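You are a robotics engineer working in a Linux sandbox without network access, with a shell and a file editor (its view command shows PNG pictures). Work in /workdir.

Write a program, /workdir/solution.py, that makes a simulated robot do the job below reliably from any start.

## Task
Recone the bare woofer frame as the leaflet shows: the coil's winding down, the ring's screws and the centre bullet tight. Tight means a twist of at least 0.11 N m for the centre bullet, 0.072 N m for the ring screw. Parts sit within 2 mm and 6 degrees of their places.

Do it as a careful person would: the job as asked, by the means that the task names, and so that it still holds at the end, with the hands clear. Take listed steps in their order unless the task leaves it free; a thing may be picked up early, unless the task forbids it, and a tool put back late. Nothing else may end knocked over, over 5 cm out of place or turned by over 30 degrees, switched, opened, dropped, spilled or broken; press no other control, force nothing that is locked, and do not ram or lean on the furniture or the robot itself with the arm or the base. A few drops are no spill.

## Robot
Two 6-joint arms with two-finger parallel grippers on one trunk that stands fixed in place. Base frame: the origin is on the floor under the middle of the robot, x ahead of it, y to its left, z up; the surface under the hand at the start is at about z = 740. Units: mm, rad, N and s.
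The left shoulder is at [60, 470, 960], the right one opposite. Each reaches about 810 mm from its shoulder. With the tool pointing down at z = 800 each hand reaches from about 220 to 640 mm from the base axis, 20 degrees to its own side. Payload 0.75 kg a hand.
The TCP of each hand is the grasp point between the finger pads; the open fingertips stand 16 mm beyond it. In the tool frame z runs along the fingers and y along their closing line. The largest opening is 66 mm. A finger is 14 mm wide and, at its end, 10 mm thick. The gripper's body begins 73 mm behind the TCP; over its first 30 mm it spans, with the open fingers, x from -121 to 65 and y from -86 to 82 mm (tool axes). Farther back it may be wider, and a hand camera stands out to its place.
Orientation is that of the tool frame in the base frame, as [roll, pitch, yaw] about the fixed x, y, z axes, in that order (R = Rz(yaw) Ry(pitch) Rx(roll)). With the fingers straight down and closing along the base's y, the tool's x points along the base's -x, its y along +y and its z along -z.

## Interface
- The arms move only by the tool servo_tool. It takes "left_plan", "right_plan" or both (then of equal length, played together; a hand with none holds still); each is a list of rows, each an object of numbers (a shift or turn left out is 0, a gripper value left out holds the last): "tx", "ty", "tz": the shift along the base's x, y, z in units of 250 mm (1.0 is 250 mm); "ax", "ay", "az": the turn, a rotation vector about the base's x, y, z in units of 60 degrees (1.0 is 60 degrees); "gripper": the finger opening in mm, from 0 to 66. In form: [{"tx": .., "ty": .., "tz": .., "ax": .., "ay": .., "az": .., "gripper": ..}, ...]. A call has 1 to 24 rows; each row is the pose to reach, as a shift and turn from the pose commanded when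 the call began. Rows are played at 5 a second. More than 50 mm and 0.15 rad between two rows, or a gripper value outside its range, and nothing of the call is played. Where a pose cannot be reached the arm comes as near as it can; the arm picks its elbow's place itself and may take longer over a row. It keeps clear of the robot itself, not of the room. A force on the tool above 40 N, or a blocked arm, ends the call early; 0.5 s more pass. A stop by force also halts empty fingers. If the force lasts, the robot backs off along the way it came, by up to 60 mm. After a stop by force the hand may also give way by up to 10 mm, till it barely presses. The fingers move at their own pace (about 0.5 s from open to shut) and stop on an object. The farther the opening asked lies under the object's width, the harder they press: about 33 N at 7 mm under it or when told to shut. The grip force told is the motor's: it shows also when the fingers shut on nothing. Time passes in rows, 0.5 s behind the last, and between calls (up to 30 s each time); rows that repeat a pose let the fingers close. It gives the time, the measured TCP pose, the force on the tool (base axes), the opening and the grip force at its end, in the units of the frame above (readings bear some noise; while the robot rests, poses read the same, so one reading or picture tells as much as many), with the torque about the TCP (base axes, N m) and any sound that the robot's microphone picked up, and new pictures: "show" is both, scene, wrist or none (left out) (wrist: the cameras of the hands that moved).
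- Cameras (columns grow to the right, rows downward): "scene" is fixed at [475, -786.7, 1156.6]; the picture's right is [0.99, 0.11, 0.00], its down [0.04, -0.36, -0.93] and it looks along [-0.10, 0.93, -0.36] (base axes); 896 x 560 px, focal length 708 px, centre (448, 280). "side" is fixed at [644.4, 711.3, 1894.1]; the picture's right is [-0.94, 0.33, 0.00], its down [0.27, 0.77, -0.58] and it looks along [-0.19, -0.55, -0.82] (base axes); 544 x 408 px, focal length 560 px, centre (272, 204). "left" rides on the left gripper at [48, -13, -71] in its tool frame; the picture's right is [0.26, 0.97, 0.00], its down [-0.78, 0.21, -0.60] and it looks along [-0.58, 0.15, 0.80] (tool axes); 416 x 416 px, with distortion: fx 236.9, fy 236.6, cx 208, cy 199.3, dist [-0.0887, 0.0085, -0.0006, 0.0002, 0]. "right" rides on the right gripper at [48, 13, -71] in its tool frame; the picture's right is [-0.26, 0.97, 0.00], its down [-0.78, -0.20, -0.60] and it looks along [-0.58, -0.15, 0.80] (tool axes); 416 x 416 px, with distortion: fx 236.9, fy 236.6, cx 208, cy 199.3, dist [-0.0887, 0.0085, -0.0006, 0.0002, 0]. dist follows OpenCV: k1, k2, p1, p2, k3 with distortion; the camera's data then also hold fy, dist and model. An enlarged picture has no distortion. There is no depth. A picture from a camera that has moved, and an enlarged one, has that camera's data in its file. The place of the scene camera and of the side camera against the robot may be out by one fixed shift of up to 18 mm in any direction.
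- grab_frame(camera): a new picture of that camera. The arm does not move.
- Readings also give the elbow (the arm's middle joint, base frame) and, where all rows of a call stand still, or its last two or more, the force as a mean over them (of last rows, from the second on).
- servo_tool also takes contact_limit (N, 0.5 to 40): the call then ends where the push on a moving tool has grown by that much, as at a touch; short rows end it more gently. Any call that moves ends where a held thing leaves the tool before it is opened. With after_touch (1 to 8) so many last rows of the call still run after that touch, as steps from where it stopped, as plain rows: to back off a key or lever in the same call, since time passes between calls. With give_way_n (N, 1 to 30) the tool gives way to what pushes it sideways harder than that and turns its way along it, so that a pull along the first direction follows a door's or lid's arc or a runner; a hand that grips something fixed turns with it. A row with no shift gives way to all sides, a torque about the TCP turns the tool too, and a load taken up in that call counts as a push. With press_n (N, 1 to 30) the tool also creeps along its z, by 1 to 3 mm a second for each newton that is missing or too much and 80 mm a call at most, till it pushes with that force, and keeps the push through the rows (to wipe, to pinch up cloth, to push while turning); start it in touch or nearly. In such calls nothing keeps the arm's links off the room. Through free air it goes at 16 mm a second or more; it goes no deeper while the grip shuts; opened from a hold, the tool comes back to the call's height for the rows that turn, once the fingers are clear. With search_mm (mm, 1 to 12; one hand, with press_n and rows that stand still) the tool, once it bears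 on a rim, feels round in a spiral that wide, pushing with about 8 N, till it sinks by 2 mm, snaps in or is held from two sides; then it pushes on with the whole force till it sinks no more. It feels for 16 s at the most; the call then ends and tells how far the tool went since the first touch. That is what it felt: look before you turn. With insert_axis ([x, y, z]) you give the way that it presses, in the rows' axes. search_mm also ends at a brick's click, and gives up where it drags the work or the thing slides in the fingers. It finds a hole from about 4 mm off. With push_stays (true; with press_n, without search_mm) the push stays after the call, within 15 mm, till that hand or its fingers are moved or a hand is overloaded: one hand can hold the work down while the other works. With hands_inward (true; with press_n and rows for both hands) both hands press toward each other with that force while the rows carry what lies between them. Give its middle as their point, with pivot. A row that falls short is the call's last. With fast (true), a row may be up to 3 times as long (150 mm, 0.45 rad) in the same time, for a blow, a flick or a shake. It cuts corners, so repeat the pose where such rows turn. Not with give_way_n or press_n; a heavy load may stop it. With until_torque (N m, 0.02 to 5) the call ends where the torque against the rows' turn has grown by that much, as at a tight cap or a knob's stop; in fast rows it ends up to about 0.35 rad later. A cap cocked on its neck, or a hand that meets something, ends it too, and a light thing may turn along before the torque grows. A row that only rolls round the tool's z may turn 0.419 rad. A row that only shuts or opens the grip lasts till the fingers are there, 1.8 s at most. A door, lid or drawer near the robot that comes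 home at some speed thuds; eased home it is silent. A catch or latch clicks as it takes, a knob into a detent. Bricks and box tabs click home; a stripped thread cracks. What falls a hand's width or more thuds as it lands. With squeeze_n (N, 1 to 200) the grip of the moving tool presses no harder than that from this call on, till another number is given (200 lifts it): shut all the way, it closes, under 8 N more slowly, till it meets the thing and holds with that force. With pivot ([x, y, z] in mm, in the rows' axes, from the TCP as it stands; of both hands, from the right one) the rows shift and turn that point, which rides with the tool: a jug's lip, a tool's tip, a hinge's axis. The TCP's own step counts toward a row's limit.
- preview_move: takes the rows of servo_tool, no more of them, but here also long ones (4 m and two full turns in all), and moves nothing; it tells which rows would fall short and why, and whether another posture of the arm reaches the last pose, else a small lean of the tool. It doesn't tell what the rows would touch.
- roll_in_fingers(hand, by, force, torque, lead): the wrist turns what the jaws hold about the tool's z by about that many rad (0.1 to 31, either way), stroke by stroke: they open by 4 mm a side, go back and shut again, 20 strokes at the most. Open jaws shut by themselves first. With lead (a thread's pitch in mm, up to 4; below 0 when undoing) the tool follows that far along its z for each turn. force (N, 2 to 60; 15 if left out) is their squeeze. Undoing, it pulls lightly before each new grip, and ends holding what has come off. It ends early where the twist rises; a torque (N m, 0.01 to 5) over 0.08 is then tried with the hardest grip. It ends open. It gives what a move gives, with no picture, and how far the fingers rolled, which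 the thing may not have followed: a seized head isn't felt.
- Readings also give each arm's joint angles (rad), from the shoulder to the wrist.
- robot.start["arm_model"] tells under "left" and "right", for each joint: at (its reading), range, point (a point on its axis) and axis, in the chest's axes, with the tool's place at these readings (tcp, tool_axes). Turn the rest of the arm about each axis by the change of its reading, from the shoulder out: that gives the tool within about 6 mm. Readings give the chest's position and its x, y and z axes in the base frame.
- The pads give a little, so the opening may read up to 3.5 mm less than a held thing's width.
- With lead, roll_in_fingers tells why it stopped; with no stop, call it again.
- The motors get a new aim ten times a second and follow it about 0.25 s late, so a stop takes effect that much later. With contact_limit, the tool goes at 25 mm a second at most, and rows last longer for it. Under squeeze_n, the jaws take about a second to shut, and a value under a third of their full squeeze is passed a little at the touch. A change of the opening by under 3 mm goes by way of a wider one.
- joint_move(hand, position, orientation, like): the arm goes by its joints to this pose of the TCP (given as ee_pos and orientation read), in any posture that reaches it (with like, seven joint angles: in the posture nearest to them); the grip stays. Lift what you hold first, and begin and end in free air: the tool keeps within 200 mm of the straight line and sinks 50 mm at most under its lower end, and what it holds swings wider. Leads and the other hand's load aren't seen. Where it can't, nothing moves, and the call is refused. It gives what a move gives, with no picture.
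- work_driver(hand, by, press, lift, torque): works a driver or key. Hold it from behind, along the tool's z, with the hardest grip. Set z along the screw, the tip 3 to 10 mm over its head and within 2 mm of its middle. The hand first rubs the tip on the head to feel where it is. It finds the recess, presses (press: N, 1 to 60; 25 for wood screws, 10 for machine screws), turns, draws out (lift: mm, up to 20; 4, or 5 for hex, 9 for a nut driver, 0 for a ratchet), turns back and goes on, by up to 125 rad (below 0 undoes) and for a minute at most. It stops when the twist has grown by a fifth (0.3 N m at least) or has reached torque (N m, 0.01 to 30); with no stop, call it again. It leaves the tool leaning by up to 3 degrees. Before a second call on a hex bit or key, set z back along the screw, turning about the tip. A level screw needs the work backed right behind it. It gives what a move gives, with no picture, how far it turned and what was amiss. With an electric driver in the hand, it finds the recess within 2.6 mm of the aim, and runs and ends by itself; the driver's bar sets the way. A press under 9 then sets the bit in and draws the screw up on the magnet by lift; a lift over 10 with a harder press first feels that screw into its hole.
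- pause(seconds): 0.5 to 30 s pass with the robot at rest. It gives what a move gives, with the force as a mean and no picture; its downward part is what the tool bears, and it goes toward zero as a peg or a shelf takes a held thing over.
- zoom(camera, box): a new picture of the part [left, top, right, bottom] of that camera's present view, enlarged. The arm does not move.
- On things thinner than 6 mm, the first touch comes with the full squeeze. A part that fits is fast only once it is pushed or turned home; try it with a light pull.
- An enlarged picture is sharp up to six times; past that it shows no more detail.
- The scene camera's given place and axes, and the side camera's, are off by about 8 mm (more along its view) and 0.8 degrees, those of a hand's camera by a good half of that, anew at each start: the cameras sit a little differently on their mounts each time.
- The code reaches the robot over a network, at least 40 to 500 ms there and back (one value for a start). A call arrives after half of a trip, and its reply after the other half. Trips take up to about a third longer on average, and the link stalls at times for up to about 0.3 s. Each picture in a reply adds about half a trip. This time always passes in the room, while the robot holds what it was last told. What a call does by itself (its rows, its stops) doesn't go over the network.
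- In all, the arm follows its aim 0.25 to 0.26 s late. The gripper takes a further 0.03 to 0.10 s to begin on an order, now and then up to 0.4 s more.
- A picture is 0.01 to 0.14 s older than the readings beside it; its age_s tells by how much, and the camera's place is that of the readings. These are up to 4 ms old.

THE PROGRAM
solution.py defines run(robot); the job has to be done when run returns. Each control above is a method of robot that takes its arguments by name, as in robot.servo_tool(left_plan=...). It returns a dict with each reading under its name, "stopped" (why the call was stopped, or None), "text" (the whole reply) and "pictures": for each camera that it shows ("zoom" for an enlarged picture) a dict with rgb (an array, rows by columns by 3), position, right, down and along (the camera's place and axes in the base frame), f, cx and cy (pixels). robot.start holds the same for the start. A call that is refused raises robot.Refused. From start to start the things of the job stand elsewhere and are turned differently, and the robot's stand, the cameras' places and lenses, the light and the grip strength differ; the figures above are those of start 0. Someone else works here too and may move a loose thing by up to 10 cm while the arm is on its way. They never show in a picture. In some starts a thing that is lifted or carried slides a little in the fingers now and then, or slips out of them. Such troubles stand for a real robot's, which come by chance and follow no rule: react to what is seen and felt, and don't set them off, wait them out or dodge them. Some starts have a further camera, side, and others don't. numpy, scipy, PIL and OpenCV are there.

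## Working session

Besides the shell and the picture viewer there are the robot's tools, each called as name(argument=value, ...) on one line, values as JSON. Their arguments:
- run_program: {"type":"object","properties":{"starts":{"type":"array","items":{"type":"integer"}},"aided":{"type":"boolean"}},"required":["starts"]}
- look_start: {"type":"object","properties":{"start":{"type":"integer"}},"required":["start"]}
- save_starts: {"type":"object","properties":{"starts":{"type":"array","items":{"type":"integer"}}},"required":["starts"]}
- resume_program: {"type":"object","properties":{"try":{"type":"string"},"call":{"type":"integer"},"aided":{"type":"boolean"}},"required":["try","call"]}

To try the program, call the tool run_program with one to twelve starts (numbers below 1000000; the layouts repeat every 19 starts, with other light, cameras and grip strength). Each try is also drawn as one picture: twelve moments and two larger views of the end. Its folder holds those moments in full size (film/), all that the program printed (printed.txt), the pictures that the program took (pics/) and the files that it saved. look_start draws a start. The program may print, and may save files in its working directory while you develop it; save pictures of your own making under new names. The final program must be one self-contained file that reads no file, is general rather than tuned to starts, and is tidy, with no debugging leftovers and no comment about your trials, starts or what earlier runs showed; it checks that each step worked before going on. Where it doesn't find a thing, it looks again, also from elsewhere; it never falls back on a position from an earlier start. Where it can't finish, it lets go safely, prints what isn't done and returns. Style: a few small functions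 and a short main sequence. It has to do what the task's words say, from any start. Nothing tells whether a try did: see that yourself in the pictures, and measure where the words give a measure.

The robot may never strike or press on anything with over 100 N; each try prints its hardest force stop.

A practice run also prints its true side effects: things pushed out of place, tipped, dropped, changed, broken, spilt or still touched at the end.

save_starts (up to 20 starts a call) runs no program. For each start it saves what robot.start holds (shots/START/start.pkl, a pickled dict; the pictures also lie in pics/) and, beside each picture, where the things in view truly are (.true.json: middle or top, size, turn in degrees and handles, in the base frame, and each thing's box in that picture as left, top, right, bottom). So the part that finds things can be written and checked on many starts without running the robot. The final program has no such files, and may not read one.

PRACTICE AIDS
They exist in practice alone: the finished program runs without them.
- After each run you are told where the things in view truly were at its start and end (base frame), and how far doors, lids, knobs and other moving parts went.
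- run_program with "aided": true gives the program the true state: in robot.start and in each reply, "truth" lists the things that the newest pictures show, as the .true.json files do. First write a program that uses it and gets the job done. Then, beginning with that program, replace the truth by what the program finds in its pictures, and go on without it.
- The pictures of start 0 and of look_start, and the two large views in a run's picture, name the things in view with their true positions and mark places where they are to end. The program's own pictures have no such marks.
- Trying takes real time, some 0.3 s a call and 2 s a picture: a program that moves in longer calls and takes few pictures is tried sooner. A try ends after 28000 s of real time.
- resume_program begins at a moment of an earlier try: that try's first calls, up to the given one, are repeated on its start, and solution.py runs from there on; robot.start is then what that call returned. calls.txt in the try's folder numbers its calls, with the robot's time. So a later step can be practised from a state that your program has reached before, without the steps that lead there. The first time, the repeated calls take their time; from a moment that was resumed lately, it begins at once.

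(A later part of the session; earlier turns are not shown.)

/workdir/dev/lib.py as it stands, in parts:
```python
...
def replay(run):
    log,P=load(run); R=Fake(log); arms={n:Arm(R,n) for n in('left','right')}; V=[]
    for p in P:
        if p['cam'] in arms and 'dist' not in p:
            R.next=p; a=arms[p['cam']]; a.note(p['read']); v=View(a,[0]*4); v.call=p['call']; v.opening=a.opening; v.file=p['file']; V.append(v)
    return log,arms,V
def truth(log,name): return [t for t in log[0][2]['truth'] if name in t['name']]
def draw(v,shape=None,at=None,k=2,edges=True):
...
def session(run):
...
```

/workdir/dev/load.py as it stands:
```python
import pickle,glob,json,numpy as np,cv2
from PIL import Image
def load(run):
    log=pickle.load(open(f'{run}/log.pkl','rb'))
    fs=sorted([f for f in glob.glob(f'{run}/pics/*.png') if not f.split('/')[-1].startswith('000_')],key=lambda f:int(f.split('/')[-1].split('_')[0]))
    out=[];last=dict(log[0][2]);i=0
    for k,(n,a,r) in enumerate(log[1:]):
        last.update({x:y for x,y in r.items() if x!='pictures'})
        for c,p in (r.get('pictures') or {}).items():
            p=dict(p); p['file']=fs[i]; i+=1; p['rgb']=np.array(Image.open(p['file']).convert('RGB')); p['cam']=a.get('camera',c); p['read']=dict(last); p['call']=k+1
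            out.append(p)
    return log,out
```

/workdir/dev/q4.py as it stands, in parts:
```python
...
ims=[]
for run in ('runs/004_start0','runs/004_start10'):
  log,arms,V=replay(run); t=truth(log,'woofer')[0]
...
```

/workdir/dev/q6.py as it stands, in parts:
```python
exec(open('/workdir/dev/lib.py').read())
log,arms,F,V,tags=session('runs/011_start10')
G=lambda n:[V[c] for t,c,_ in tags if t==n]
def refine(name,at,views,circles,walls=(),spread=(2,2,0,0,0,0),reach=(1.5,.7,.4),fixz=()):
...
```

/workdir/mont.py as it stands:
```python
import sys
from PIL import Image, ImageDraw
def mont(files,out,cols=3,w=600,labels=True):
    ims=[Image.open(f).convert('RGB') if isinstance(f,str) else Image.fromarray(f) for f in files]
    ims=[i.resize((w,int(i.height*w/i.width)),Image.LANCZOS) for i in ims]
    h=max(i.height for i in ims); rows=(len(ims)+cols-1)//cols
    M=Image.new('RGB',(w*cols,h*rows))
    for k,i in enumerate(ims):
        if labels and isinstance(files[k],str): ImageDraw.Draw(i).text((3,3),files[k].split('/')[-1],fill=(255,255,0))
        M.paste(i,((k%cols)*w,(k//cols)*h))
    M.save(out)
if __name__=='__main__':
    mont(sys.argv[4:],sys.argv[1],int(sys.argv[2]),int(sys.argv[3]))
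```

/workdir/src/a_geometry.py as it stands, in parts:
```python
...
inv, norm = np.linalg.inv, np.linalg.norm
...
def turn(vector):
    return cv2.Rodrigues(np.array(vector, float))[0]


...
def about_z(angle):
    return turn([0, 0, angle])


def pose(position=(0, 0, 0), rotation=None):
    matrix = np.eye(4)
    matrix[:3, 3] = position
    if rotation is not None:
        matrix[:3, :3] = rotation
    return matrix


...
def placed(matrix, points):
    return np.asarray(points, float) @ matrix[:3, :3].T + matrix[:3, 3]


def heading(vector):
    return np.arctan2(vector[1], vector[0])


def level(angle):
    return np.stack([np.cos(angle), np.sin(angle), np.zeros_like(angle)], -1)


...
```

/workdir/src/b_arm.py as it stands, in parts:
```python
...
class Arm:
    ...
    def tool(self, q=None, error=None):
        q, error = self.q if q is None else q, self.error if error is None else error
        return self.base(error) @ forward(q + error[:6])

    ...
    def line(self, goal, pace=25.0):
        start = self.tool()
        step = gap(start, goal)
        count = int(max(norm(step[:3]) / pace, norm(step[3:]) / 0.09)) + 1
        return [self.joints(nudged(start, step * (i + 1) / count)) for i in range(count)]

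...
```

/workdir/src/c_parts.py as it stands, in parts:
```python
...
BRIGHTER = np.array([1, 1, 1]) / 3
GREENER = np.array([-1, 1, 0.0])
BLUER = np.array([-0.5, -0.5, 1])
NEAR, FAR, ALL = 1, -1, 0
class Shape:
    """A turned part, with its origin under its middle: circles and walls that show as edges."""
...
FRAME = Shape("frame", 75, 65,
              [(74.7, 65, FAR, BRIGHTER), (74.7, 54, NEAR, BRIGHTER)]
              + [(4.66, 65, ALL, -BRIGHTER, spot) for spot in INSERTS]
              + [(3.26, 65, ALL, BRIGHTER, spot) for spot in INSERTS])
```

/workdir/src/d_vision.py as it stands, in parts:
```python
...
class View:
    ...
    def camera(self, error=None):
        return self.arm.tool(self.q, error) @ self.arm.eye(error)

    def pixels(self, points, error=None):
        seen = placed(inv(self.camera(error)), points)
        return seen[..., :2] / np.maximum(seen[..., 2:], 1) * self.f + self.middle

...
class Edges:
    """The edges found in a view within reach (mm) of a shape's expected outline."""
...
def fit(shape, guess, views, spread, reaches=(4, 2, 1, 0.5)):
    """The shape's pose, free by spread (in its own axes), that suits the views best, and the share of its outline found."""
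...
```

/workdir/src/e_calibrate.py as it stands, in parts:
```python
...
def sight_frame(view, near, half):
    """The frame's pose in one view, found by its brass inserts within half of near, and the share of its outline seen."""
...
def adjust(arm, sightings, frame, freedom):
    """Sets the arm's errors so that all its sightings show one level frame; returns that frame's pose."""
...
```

View /workdir/v/a.png

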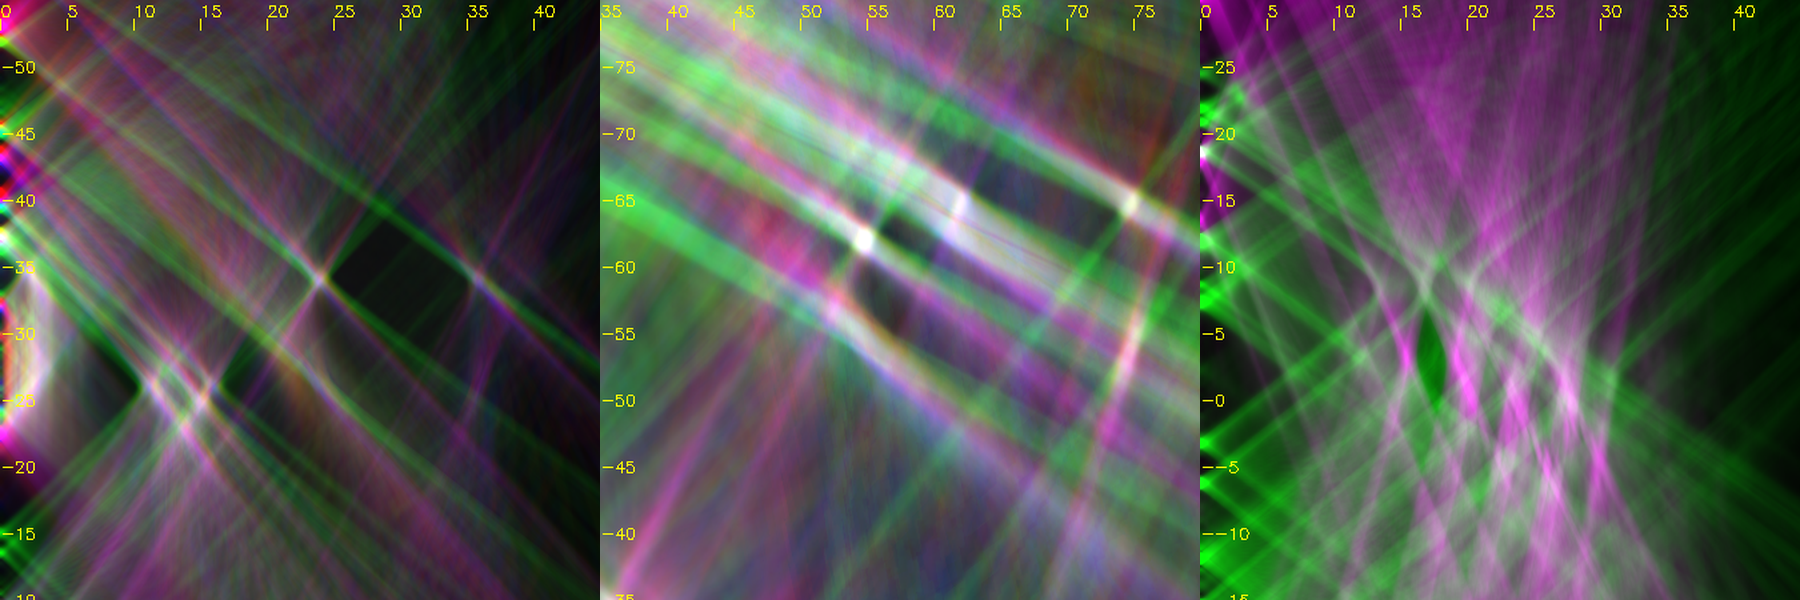

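```bash
cd /workdir; cat > dev/q7.py <<'E'
__name__='x'
exec(open('/workdir/dev/q6.py').read())
c=lambda n,k=0:np.array(truth(log,n)[k]['centre'])
ims=[]; B,Gn,Bl=BRIGHTER,GREENER,BLUER
def show(S,at,vs,n=2): ims.extend(draw(v,S,at,2) for v in vs[:n])
at,q=fit(Shape('',1,1,[(29,2,ALL,Bl),(18,8,ALL,-B),(14.7,8,ALL,B)]),pose([*c('spider')[:2],750]),G('spider'),[3,3,1,0,0,0])
S,at=refine('spider',at,G('spider'),[(29,2,FAR,Bl),(29,0,NEAR,Bl),(18,8,ALL,-B),(14.7,8,ALL,B)],spread=(2,2,1,0,0,0),fixz=(2,)); show(S,at,G('spider'))
at,q=fit(Shape('',1,1,[(14,40,FAR,Bl),(12.3,40,ALL,B),(14.5,1,NEAR,Gn)]),pose([*c('coil')[:2],740]),G('coil'),[3,3,1,0,0,0],(6,4,2,1))
S,at=refine('coil',at,G('coil'),[(14,40,FAR,Bl),(12.3,40,ALL,B),(14.5,1,NEAR,Gn)],spread=(2,2,1,0,0,0),fixz=(0,1,2)); show(S,at,G('coil'),1)
best=None
for a in np.arange(0,6.28,.8):
    g=pose(c('cone'),turn(level(a)*.244))@pose([0,0,-14]); r=fit(Shape('',1,1,[(61.5,21,ALL,B),(20,28,ALL,-B),(18,28,ALL,B)]),g,G('cone'),[3,3,3,.05,.05,0],(6,4,2,1))
    if best is None or r[1]>best[1]: best=r
S,at=refine('cone',best[0],G('cone'),[(61.5,22,FAR,B),(61.5,20,NEAR,B),(20,28,ALL,-B),(18,28,ALL,B),(48,21,ALL,-B)],spread=(2,2,2,.03,.03,0),fixz=(2,)); show(S,at,G('cone')[1:],2); print(placed(at,[0,0,14]))
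s=[t[2] for t in tags if t[0]=='screw'][0]
W=[((2.3,1),(2.3,10),Gn)]
at,q=fit(Shape('',1,1,[(4.3,17,FAR,Gn)],W),pose([*s[:2],740]),G('screw'),[3,3,.3,0,0,0],(3,2,1))
S,at=refine('screw',at,G('screw'),[(4.3,17,FAR,Gn),(4.3,17,NEAR,Gn),(3.3,18,ALL,-B),(2.3,.3,NEAR,Gn)],W,spread=(2,2,.3,0,0,0),reach=(.6,.4,.3)); show(S,at,G('screw'),3)
W=[((11.5,15),(11.5,55),B),((11.5,58),(9.5,66),Gn),((9.5,66),(6,71),Gn)]
at,q=fit(Shape('',1,1,[],W),pose([*c('bullet')[:2],740]),G('bullet'),[3,3,.3,0,0,0],(3,2,1)); print(at[:3,3],q)
S=Shape('',1,1,[(11.5,0,NEAR,B),(11.5,9,NEAR,B)],W); show(S,at,G('bullet'),2)
at,q=fit(Shape('',1,1,[(74.8,8,FAR,Gn),(74.8,0,NEAR,Gn),(58.7,8,NEAR,-Gn),(58.7,0,FAR,-Gn)]),pose([*c('clamp')[:2],740]),G('ring'),[3,3,2,0,0,0]); print(at[:3,3],q)
S,at=refine('ring',at,G('ring'),[(74.8,8,FAR,Gn),(74.8,0,NEAR,Gn),(58.7,8,NEAR,-Gn),(58.7,0,FAR,-Gn)],spread=(2,2,1,0,0,0)); show(S,at,G('ring'),1)
v=G('hand')[-1]; T=tags[-1][2]; im=cv2.resize(v.rgb,None,fx=4,fy=4,interpolation=cv2.INTER_CUBIC)
for x in range(-150,101,25):
    for z in range(-200,26,25):
        u=v.pixels(placed(T,[x,0,z]))*4+1.5; cv2.circle(im,tuple(u.astype(int).tolist()),3,(255,0,0) if x%100==0 or z%100==0 else (0,255,255),-1)
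ims.append(im[300:1400,200:1300]); print(tags[-1][2],placed(inv(T),v.camera()[:3,3]))
mont(ims[:6],'v/a.png',3,640); mont(ims[6:],'v/b.png',3,640)
E
python3 dev/q7.py
```

```text
   spider 0 [27.93  2.85] 66 / 84
   spider 1 [28.81 -0.53] 54 / 59
   spider 2 [18.48  8.  ] 101 / 104
   spider 3 [14.99  8.02] 90 / 90
spider [332.91 280.33 751.03] [0. 0. 1.] 0.87
   coil 0 [14.21 40.  ] 25 / 25
   coil 1 [12.35 40.  ] 40 / 40
   coil 2 [14.15  1.  ] 19 / 19
coil [312.98 397.84 741.49] [0. 0. 1.] 0.94
   cone 0 [61.17 21.92] 260 / 330
   cone 1 [61.18 19.5 ] 152 / 187
   cone 2 [20.99 28.  ] 228 / 228
   cone 3 [18.48 27.72] 187 / 208
   cone 4 [47.76 21.99] 301 / 444
cone [462.68 278.67 744.76] [-0.05  0.23  0.97] 0.68
[462.   281.83 758.38]
   screw 0 [ 4.3 17. ] 0 / 48
   screw 1 [ 4.3 17. ] 0 / 48
   screw 2 [ 3.62 17.76] 37 / 92
   screw 3 [2.3 0.3] 0 / 40
screw [454.22 150.39 740.23] [0. 0. 1.] 0.1
[516.03 157.01 740.  ] 0.15625
[ 360.85 -158.88  739.89] 0.919047619047619
   ring 0 [74.9   7.61] 327 / 328
   ring 1 [74.53 -0.31] 109 / 113
   ring 2 [58.53  7.43] 128 / 128
   ring 3 [58.59  0.56] 264 / 271
ring [ 360.78 -158.92  740.01] [0. 0. 1.] 0.98
[[ -0.7   -0.71  -0.   381.4 ]
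 [ -0.71   0.7   -0.01 -63.27]
 [  0.01  -0.    -1.   944.44]
 [  0.     0.     0.     1.  ]] [-72.01 295.4  -29.53]
```

View /workdir/v/a.png

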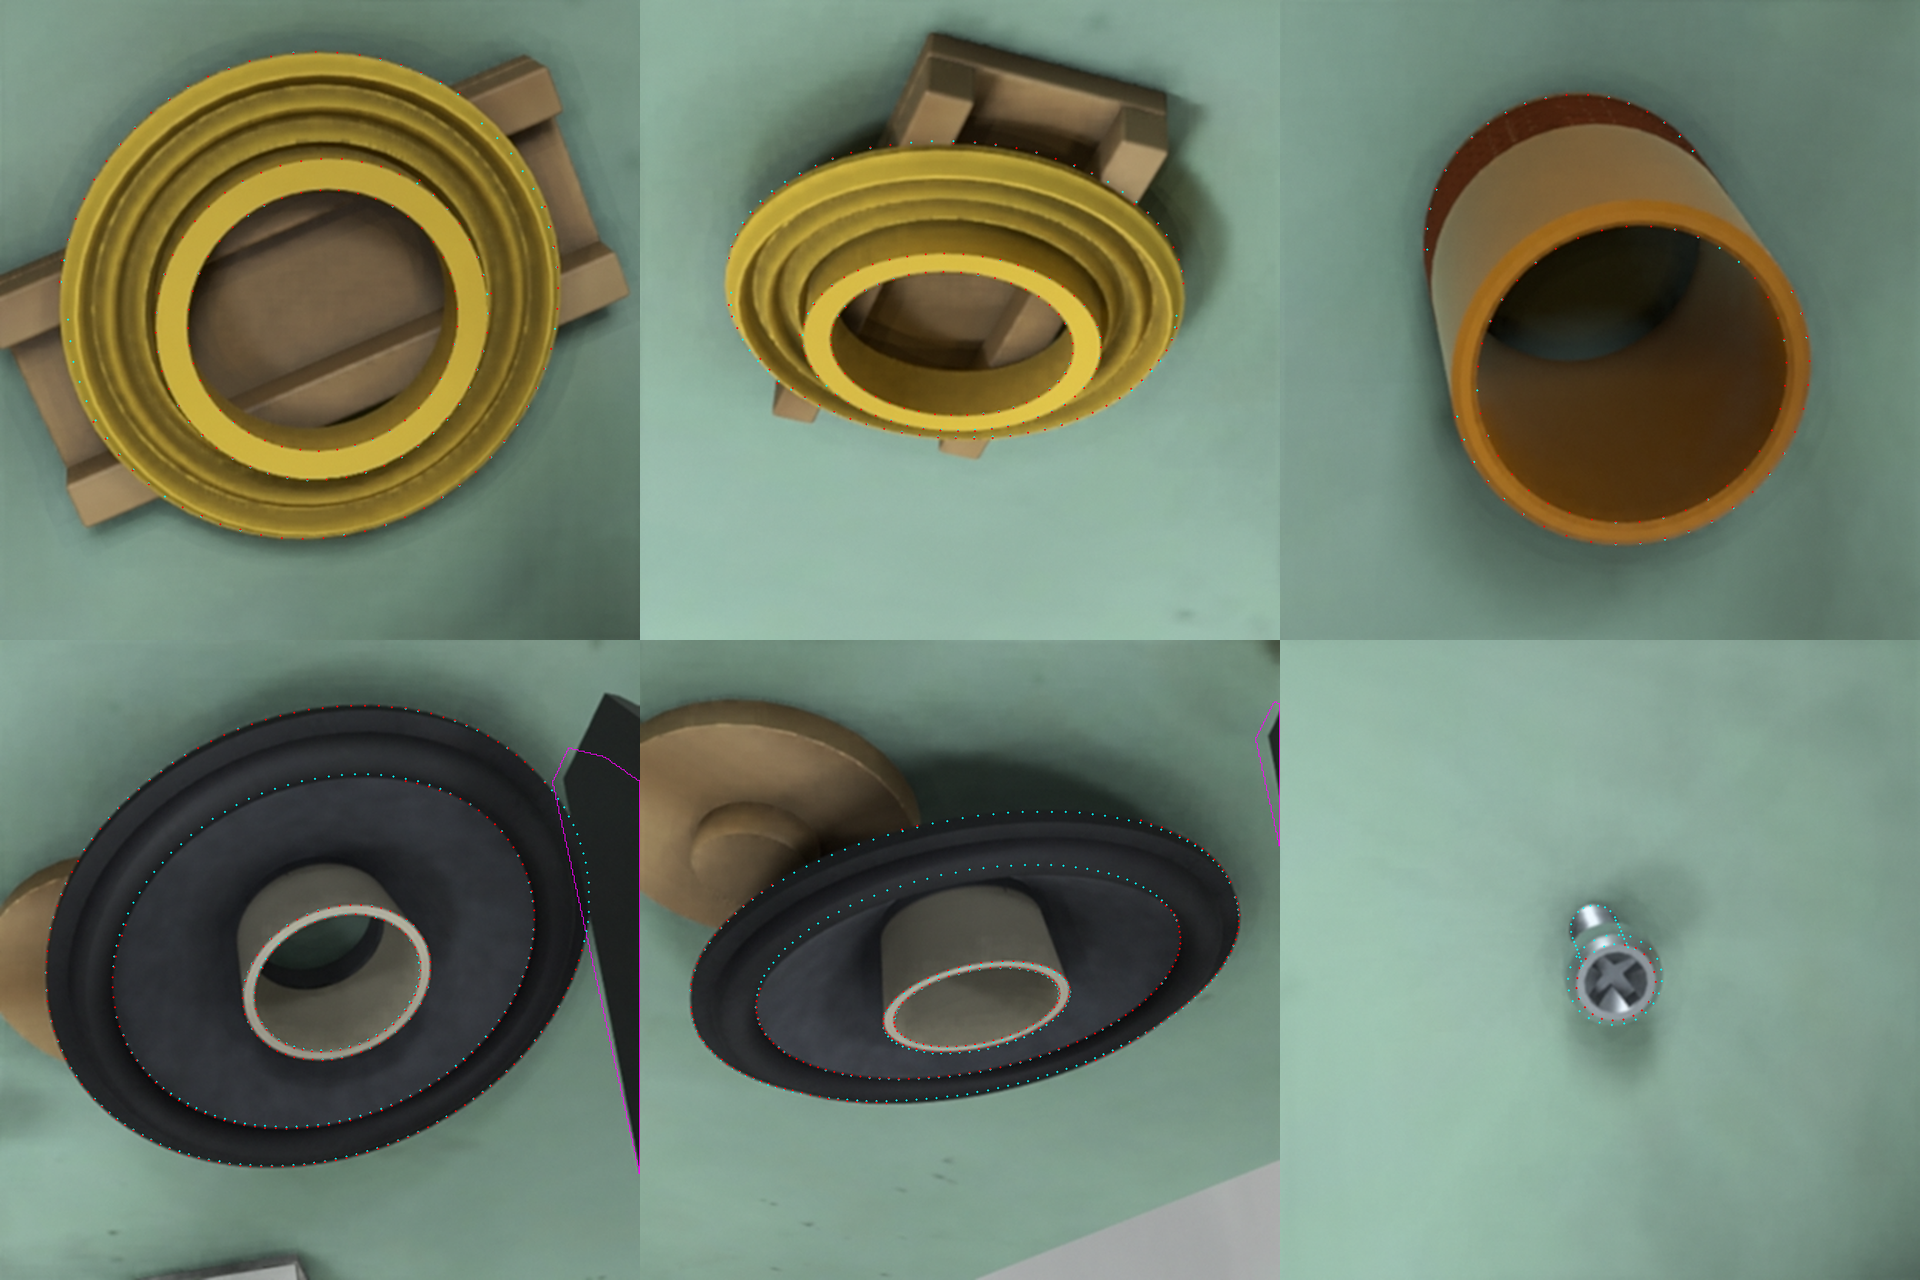

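View /workdir/v/b.png

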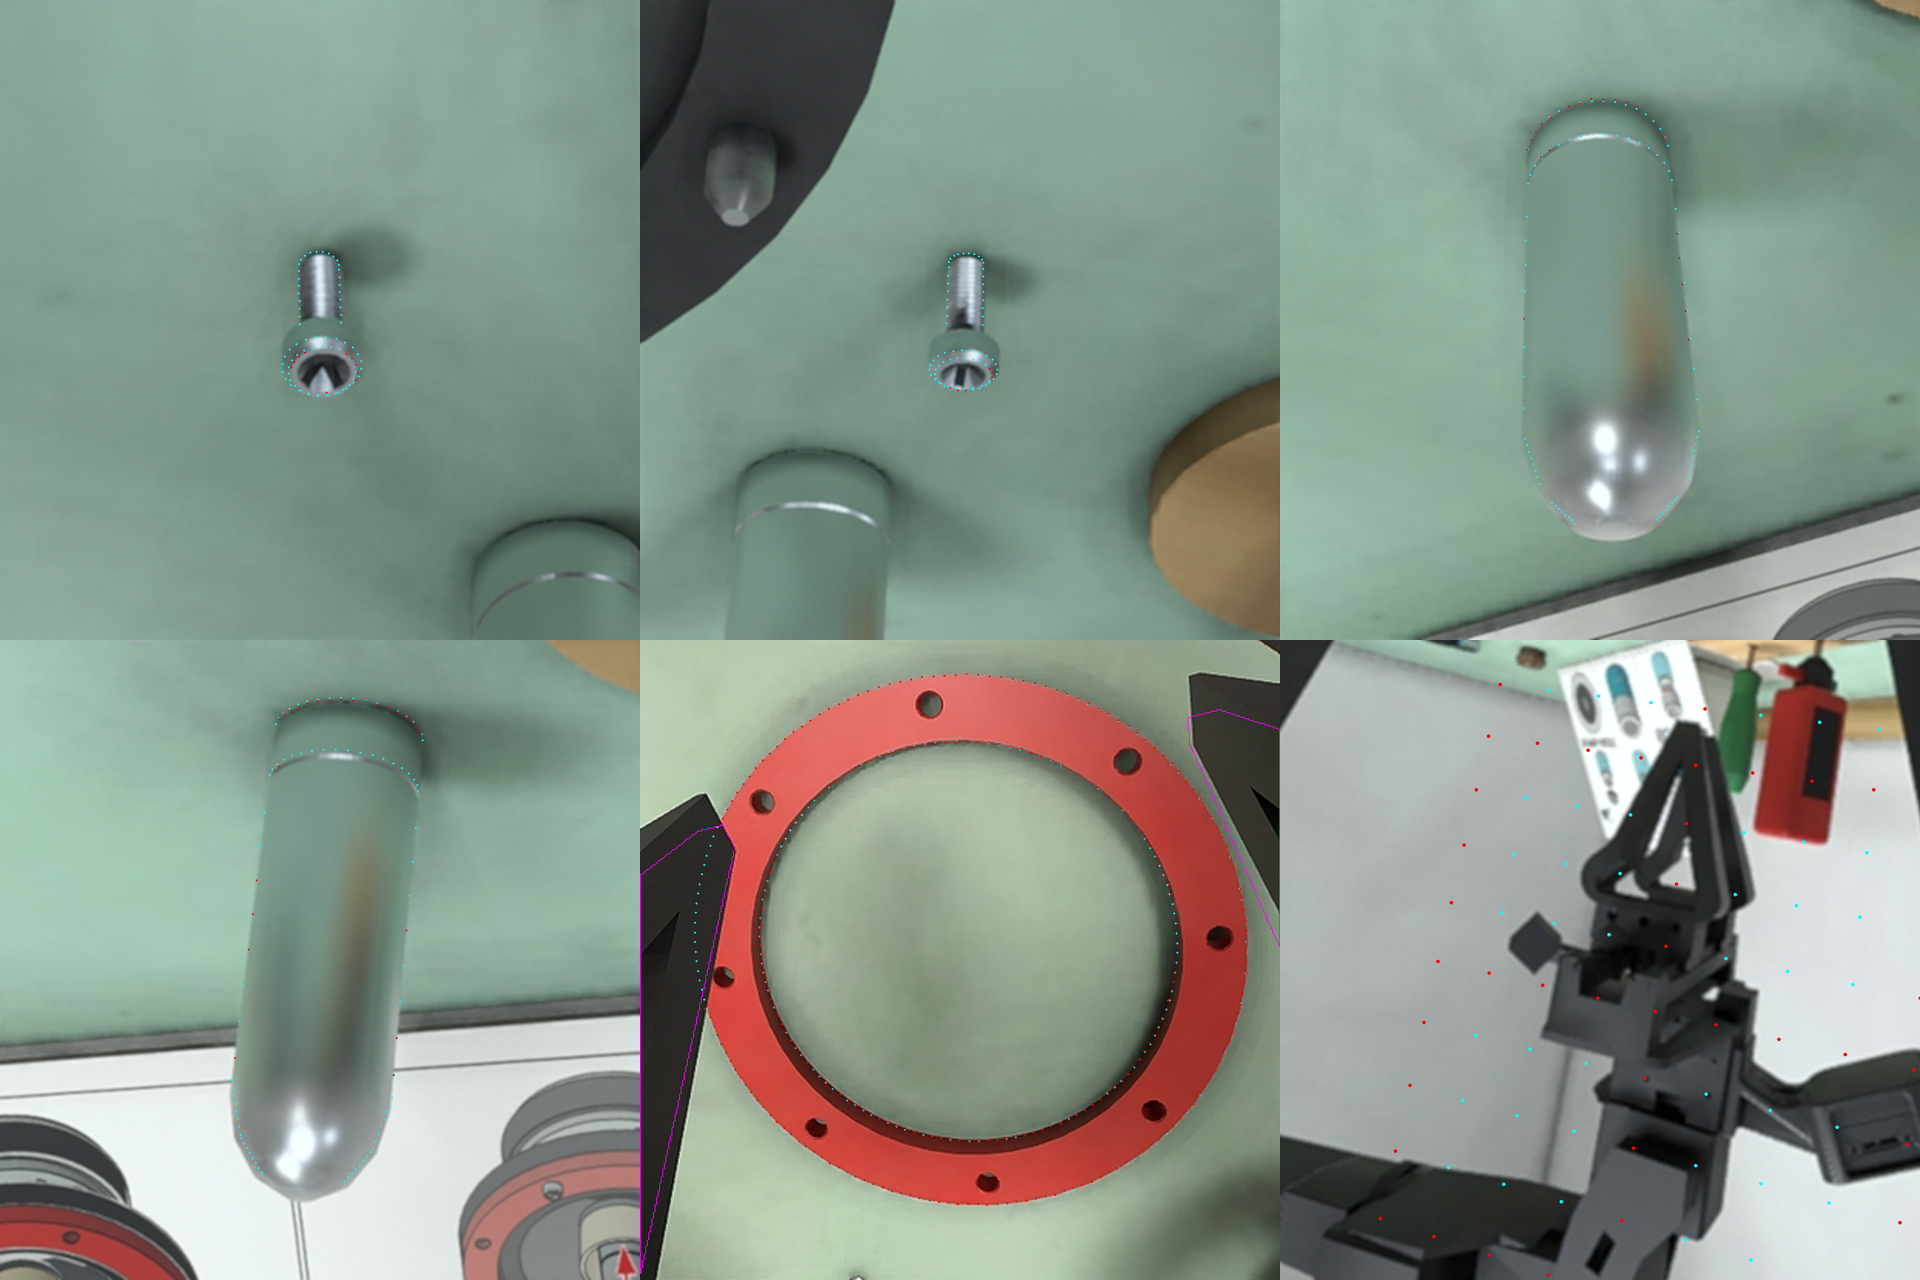

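```bash
cd /workdir; cat > dev/q8.py <<'E'
exec(open('/workdir/dev/lib.py').read())
# finger silhouettes back-projected on the inner-face plane (y=+-w/2), for several calibrations
sets=[]
log,arms,F,V,tags=session('runs/011_start10')
for n in arms: sets.append([v for v in V.values() if v.arm.name==n])
for run in ('runs/004_start0','runs/004_start10'):
  log,arms,V=replay(run); t=truth(log,'woofer')[0]
  for n,a in arms.items():
    fr=pose(t['centre'][:2]+[740]); S=[]; VV=[v for v in V if v.arm is a][:34]
    for v in VV:
        at,q=sight_frame(v,fr,50 if not S else 15)
        if q>.62:
            S.append(Edges(v,FRAME,at,.5))
            if len(S)==1: fr=pose(fr[:3,3],about_z(heading(at[:3,0])))
            if len(S) in (1,2,4,8): fr=adjust(a,S,fr,1)
    fr=adjust(a,S,fr,1); sets.append(VV)
ims=[]; res=.1
for side in (-1,1):
  for VV in sets:
    X,Z=np.meshgrid(np.arange(-15,15,res),np.arange(22,-12,-res)); acc=[]
    for v in VV:
        u=v.pixels(placed(v.tool(),np.stack([X,0*X+side*v.opening/2,Z],-1))).astype(np.float32)
        acc.append(cv2.remap(v.rgb.mean(2).astype(np.float32),u[...,0],u[...,1],1,borderValue=np.nan))
    im=np.nan_to_num(np.nanpercentile(acc,75,axis=0)); im=np.repeat(np.clip(im*1.5,0,255).astype(np.uint8)[...,None],3,2).copy()
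    for x in range(-15,15,5): cv2.line(im,(int((x+15)/res),0),(int((x+15)/res),400),(255,0,0) if x==0 else (0,120,255))
    for z in (16,10,5,0,-5): cv2.line(im,(0,int((22-z)/res)),(400,int((22-z)/res)),(255,0,0) if z==16 else (0,120,255))
    ims.append(im)
mont(ims,'v/a.png',6,300)
E
python3 dev/q8.py 2>&1 | tail -3
```

```text
numpy/lib/_nanfunctions_impl.py:1617: RuntimeWarning: All-NaN slice encountered
  return fnb._ureduce(a,
```

View /workdir/v/a.png

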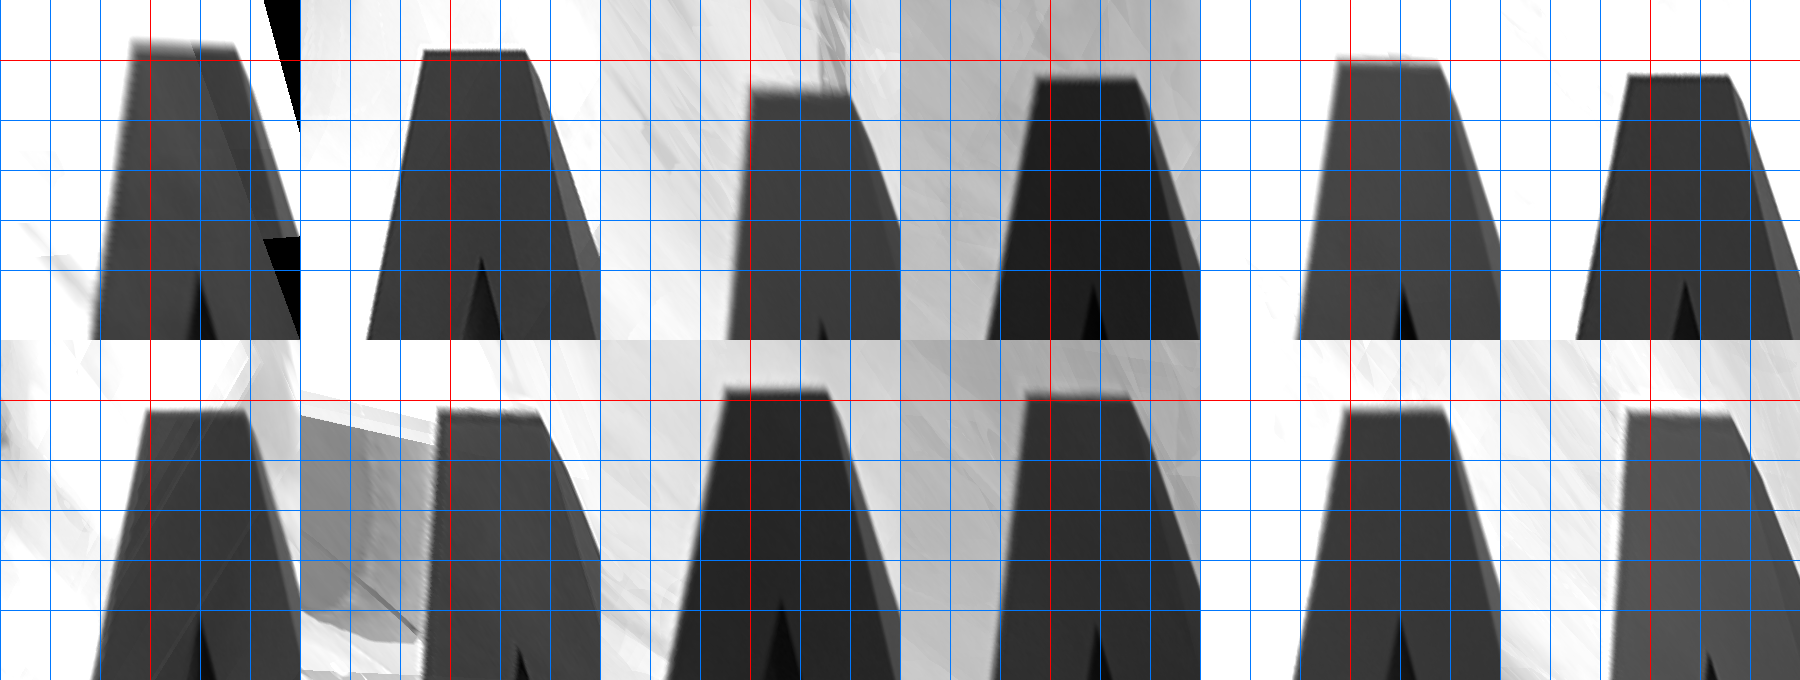

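```bash
cd /workdir
cat > dev/q9.py <<'E'
exec(open('/workdir/dev/lib.py').read())
log,arms,F,V,tags=session('runs/011_start10')
H=[(V[c],T) for t,c,T in tags if t=='hand'][1::2]
g=[np.arange(-160,101,2.),np.arange(-110,111,2.),np.arange(-240,21,2.)]; P=np.stack(np.meshgrid(*g,indexing='ij'),-1); occ=True; ims=[]
for v,T in H:
    m=((v.rgb.max(2)<105)&(v.rgb[...,0].astype(int)-v.rgb[...,1]<15)).astype(np.uint8); u=v.pixels(placed(T,P.reshape(-1,3))).round().astype(int).clip(0,415)
    occ=occ&(m[u[:,1],u[:,0]]>0).reshape(P.shape[:3]); print(placed(inv(T),v.camera()[:3,3]))
for ax,(a,b) in ((1,(0,2)),(0,(1,2))):
    im=255-np.clip(occ.sum(ax).T*12,0,255).astype(np.uint8); im=cv2.resize(im,None,fx=5,fy=5,interpolation=0); im=np.repeat(im[...,None],3,2).copy()
    for x in range(-150,101,25): X=int((x-g[a][0])*2.5); cv2.line(im,(X,0),(X,700),(255,0,0) if x==0 else (0,150,255)); cv2.putText(im,str(x),(X,650),0,.4,(255,0,0))
    for z in range(-225,21,25): X=int((z-g[b][0])*2.5); cv2.line(im,(0,X),(700,X),(0,150,255)); cv2.putText(im,str(z),(0,X),0,.4,(255,0,0))
    ims.append(np.pad(im,((0,0),(0,655-im.shape[1]),(0,0))))
mont(ims,'v/a.png',2,655)
L=[t for t in pickle.load(open('runs/011_start10/log.pkl','rb'))[0][2]['truth'] if 'driver' in t['name'] or 'way' in t['name']]; print(L)
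for s in range(19):
    T={}
    for f in sorted(glob.glob(f'/workdir/shots/{s}/pics/*.true.json')):
        for t in json.load(open(f))['things']: T[t['name']]=t
    if 'leaflet' in T: print(s,[T['leaflet'][k] for k in('centre','size','yaw')],end='; ')
E
python3 dev/q9.py
```

```text
[-253.76  155.35  -26.12]
[159.44 253.47 -32.81]
[-72.01 295.4  -29.53]
[{'name': 'electric cross screwdriver', 'centre': [549.0, -198.0, 899.0], 'size': [42.0, 42.0, 134.0], 'yaw': -90.0, 'tilt': 0, 'foot_top_z': [832.0, 966.0]}, {'name': 'way bar (green end pushed in: it drives in; red: o', 'centre': [544.0, -198.0, 848.0], 'moves': 'slides', 'axis': [-1.0, 0.0, -0.01], 'now': 5.0, 'shut_open': [-5.0, 5.0]}, {'name': 'cross screwdriver', 'centre': [550.0, -284.0, 841.0], 'size': [32.0, 28.0, 190.0], 'yaw': -90.0, 'tilt': 1, 'foot_top_z': [746.0, 936.0]}, {'name': 'electric cross screwdriver shaft', 'centre': [550.0, -198.0, 795.0], 'moves': 'turns', 'axis': [-0.01, 0.0, 1.0], 'pivot': [550.0, -198.0, 746.0], 'now': -0.0, 'shut_open': [0.0, 360.0]}]
1 [[746.0, 225.0, 873.0], [420.0, 193.0, 265.0], -84.0]; 6 [[763.0, -44.0, 873.0], [420.0, 193.0, 265.0], -85.0]; 11 [[692.0, 25.0, 873.0], [420.0, 193.0, 265.0], -98.0]; 15 [[726.0, 243.0, 873.0], [420.0, 193.0, 265.0], -84.0]; 16 [[744.0, 41.0, 873.0], [420.0, 193.0, 265.0], -100.0]; 18 [[726.0, 179.0, 873.0], [420.0, 193.0, 265.0], -88.0]; 
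```

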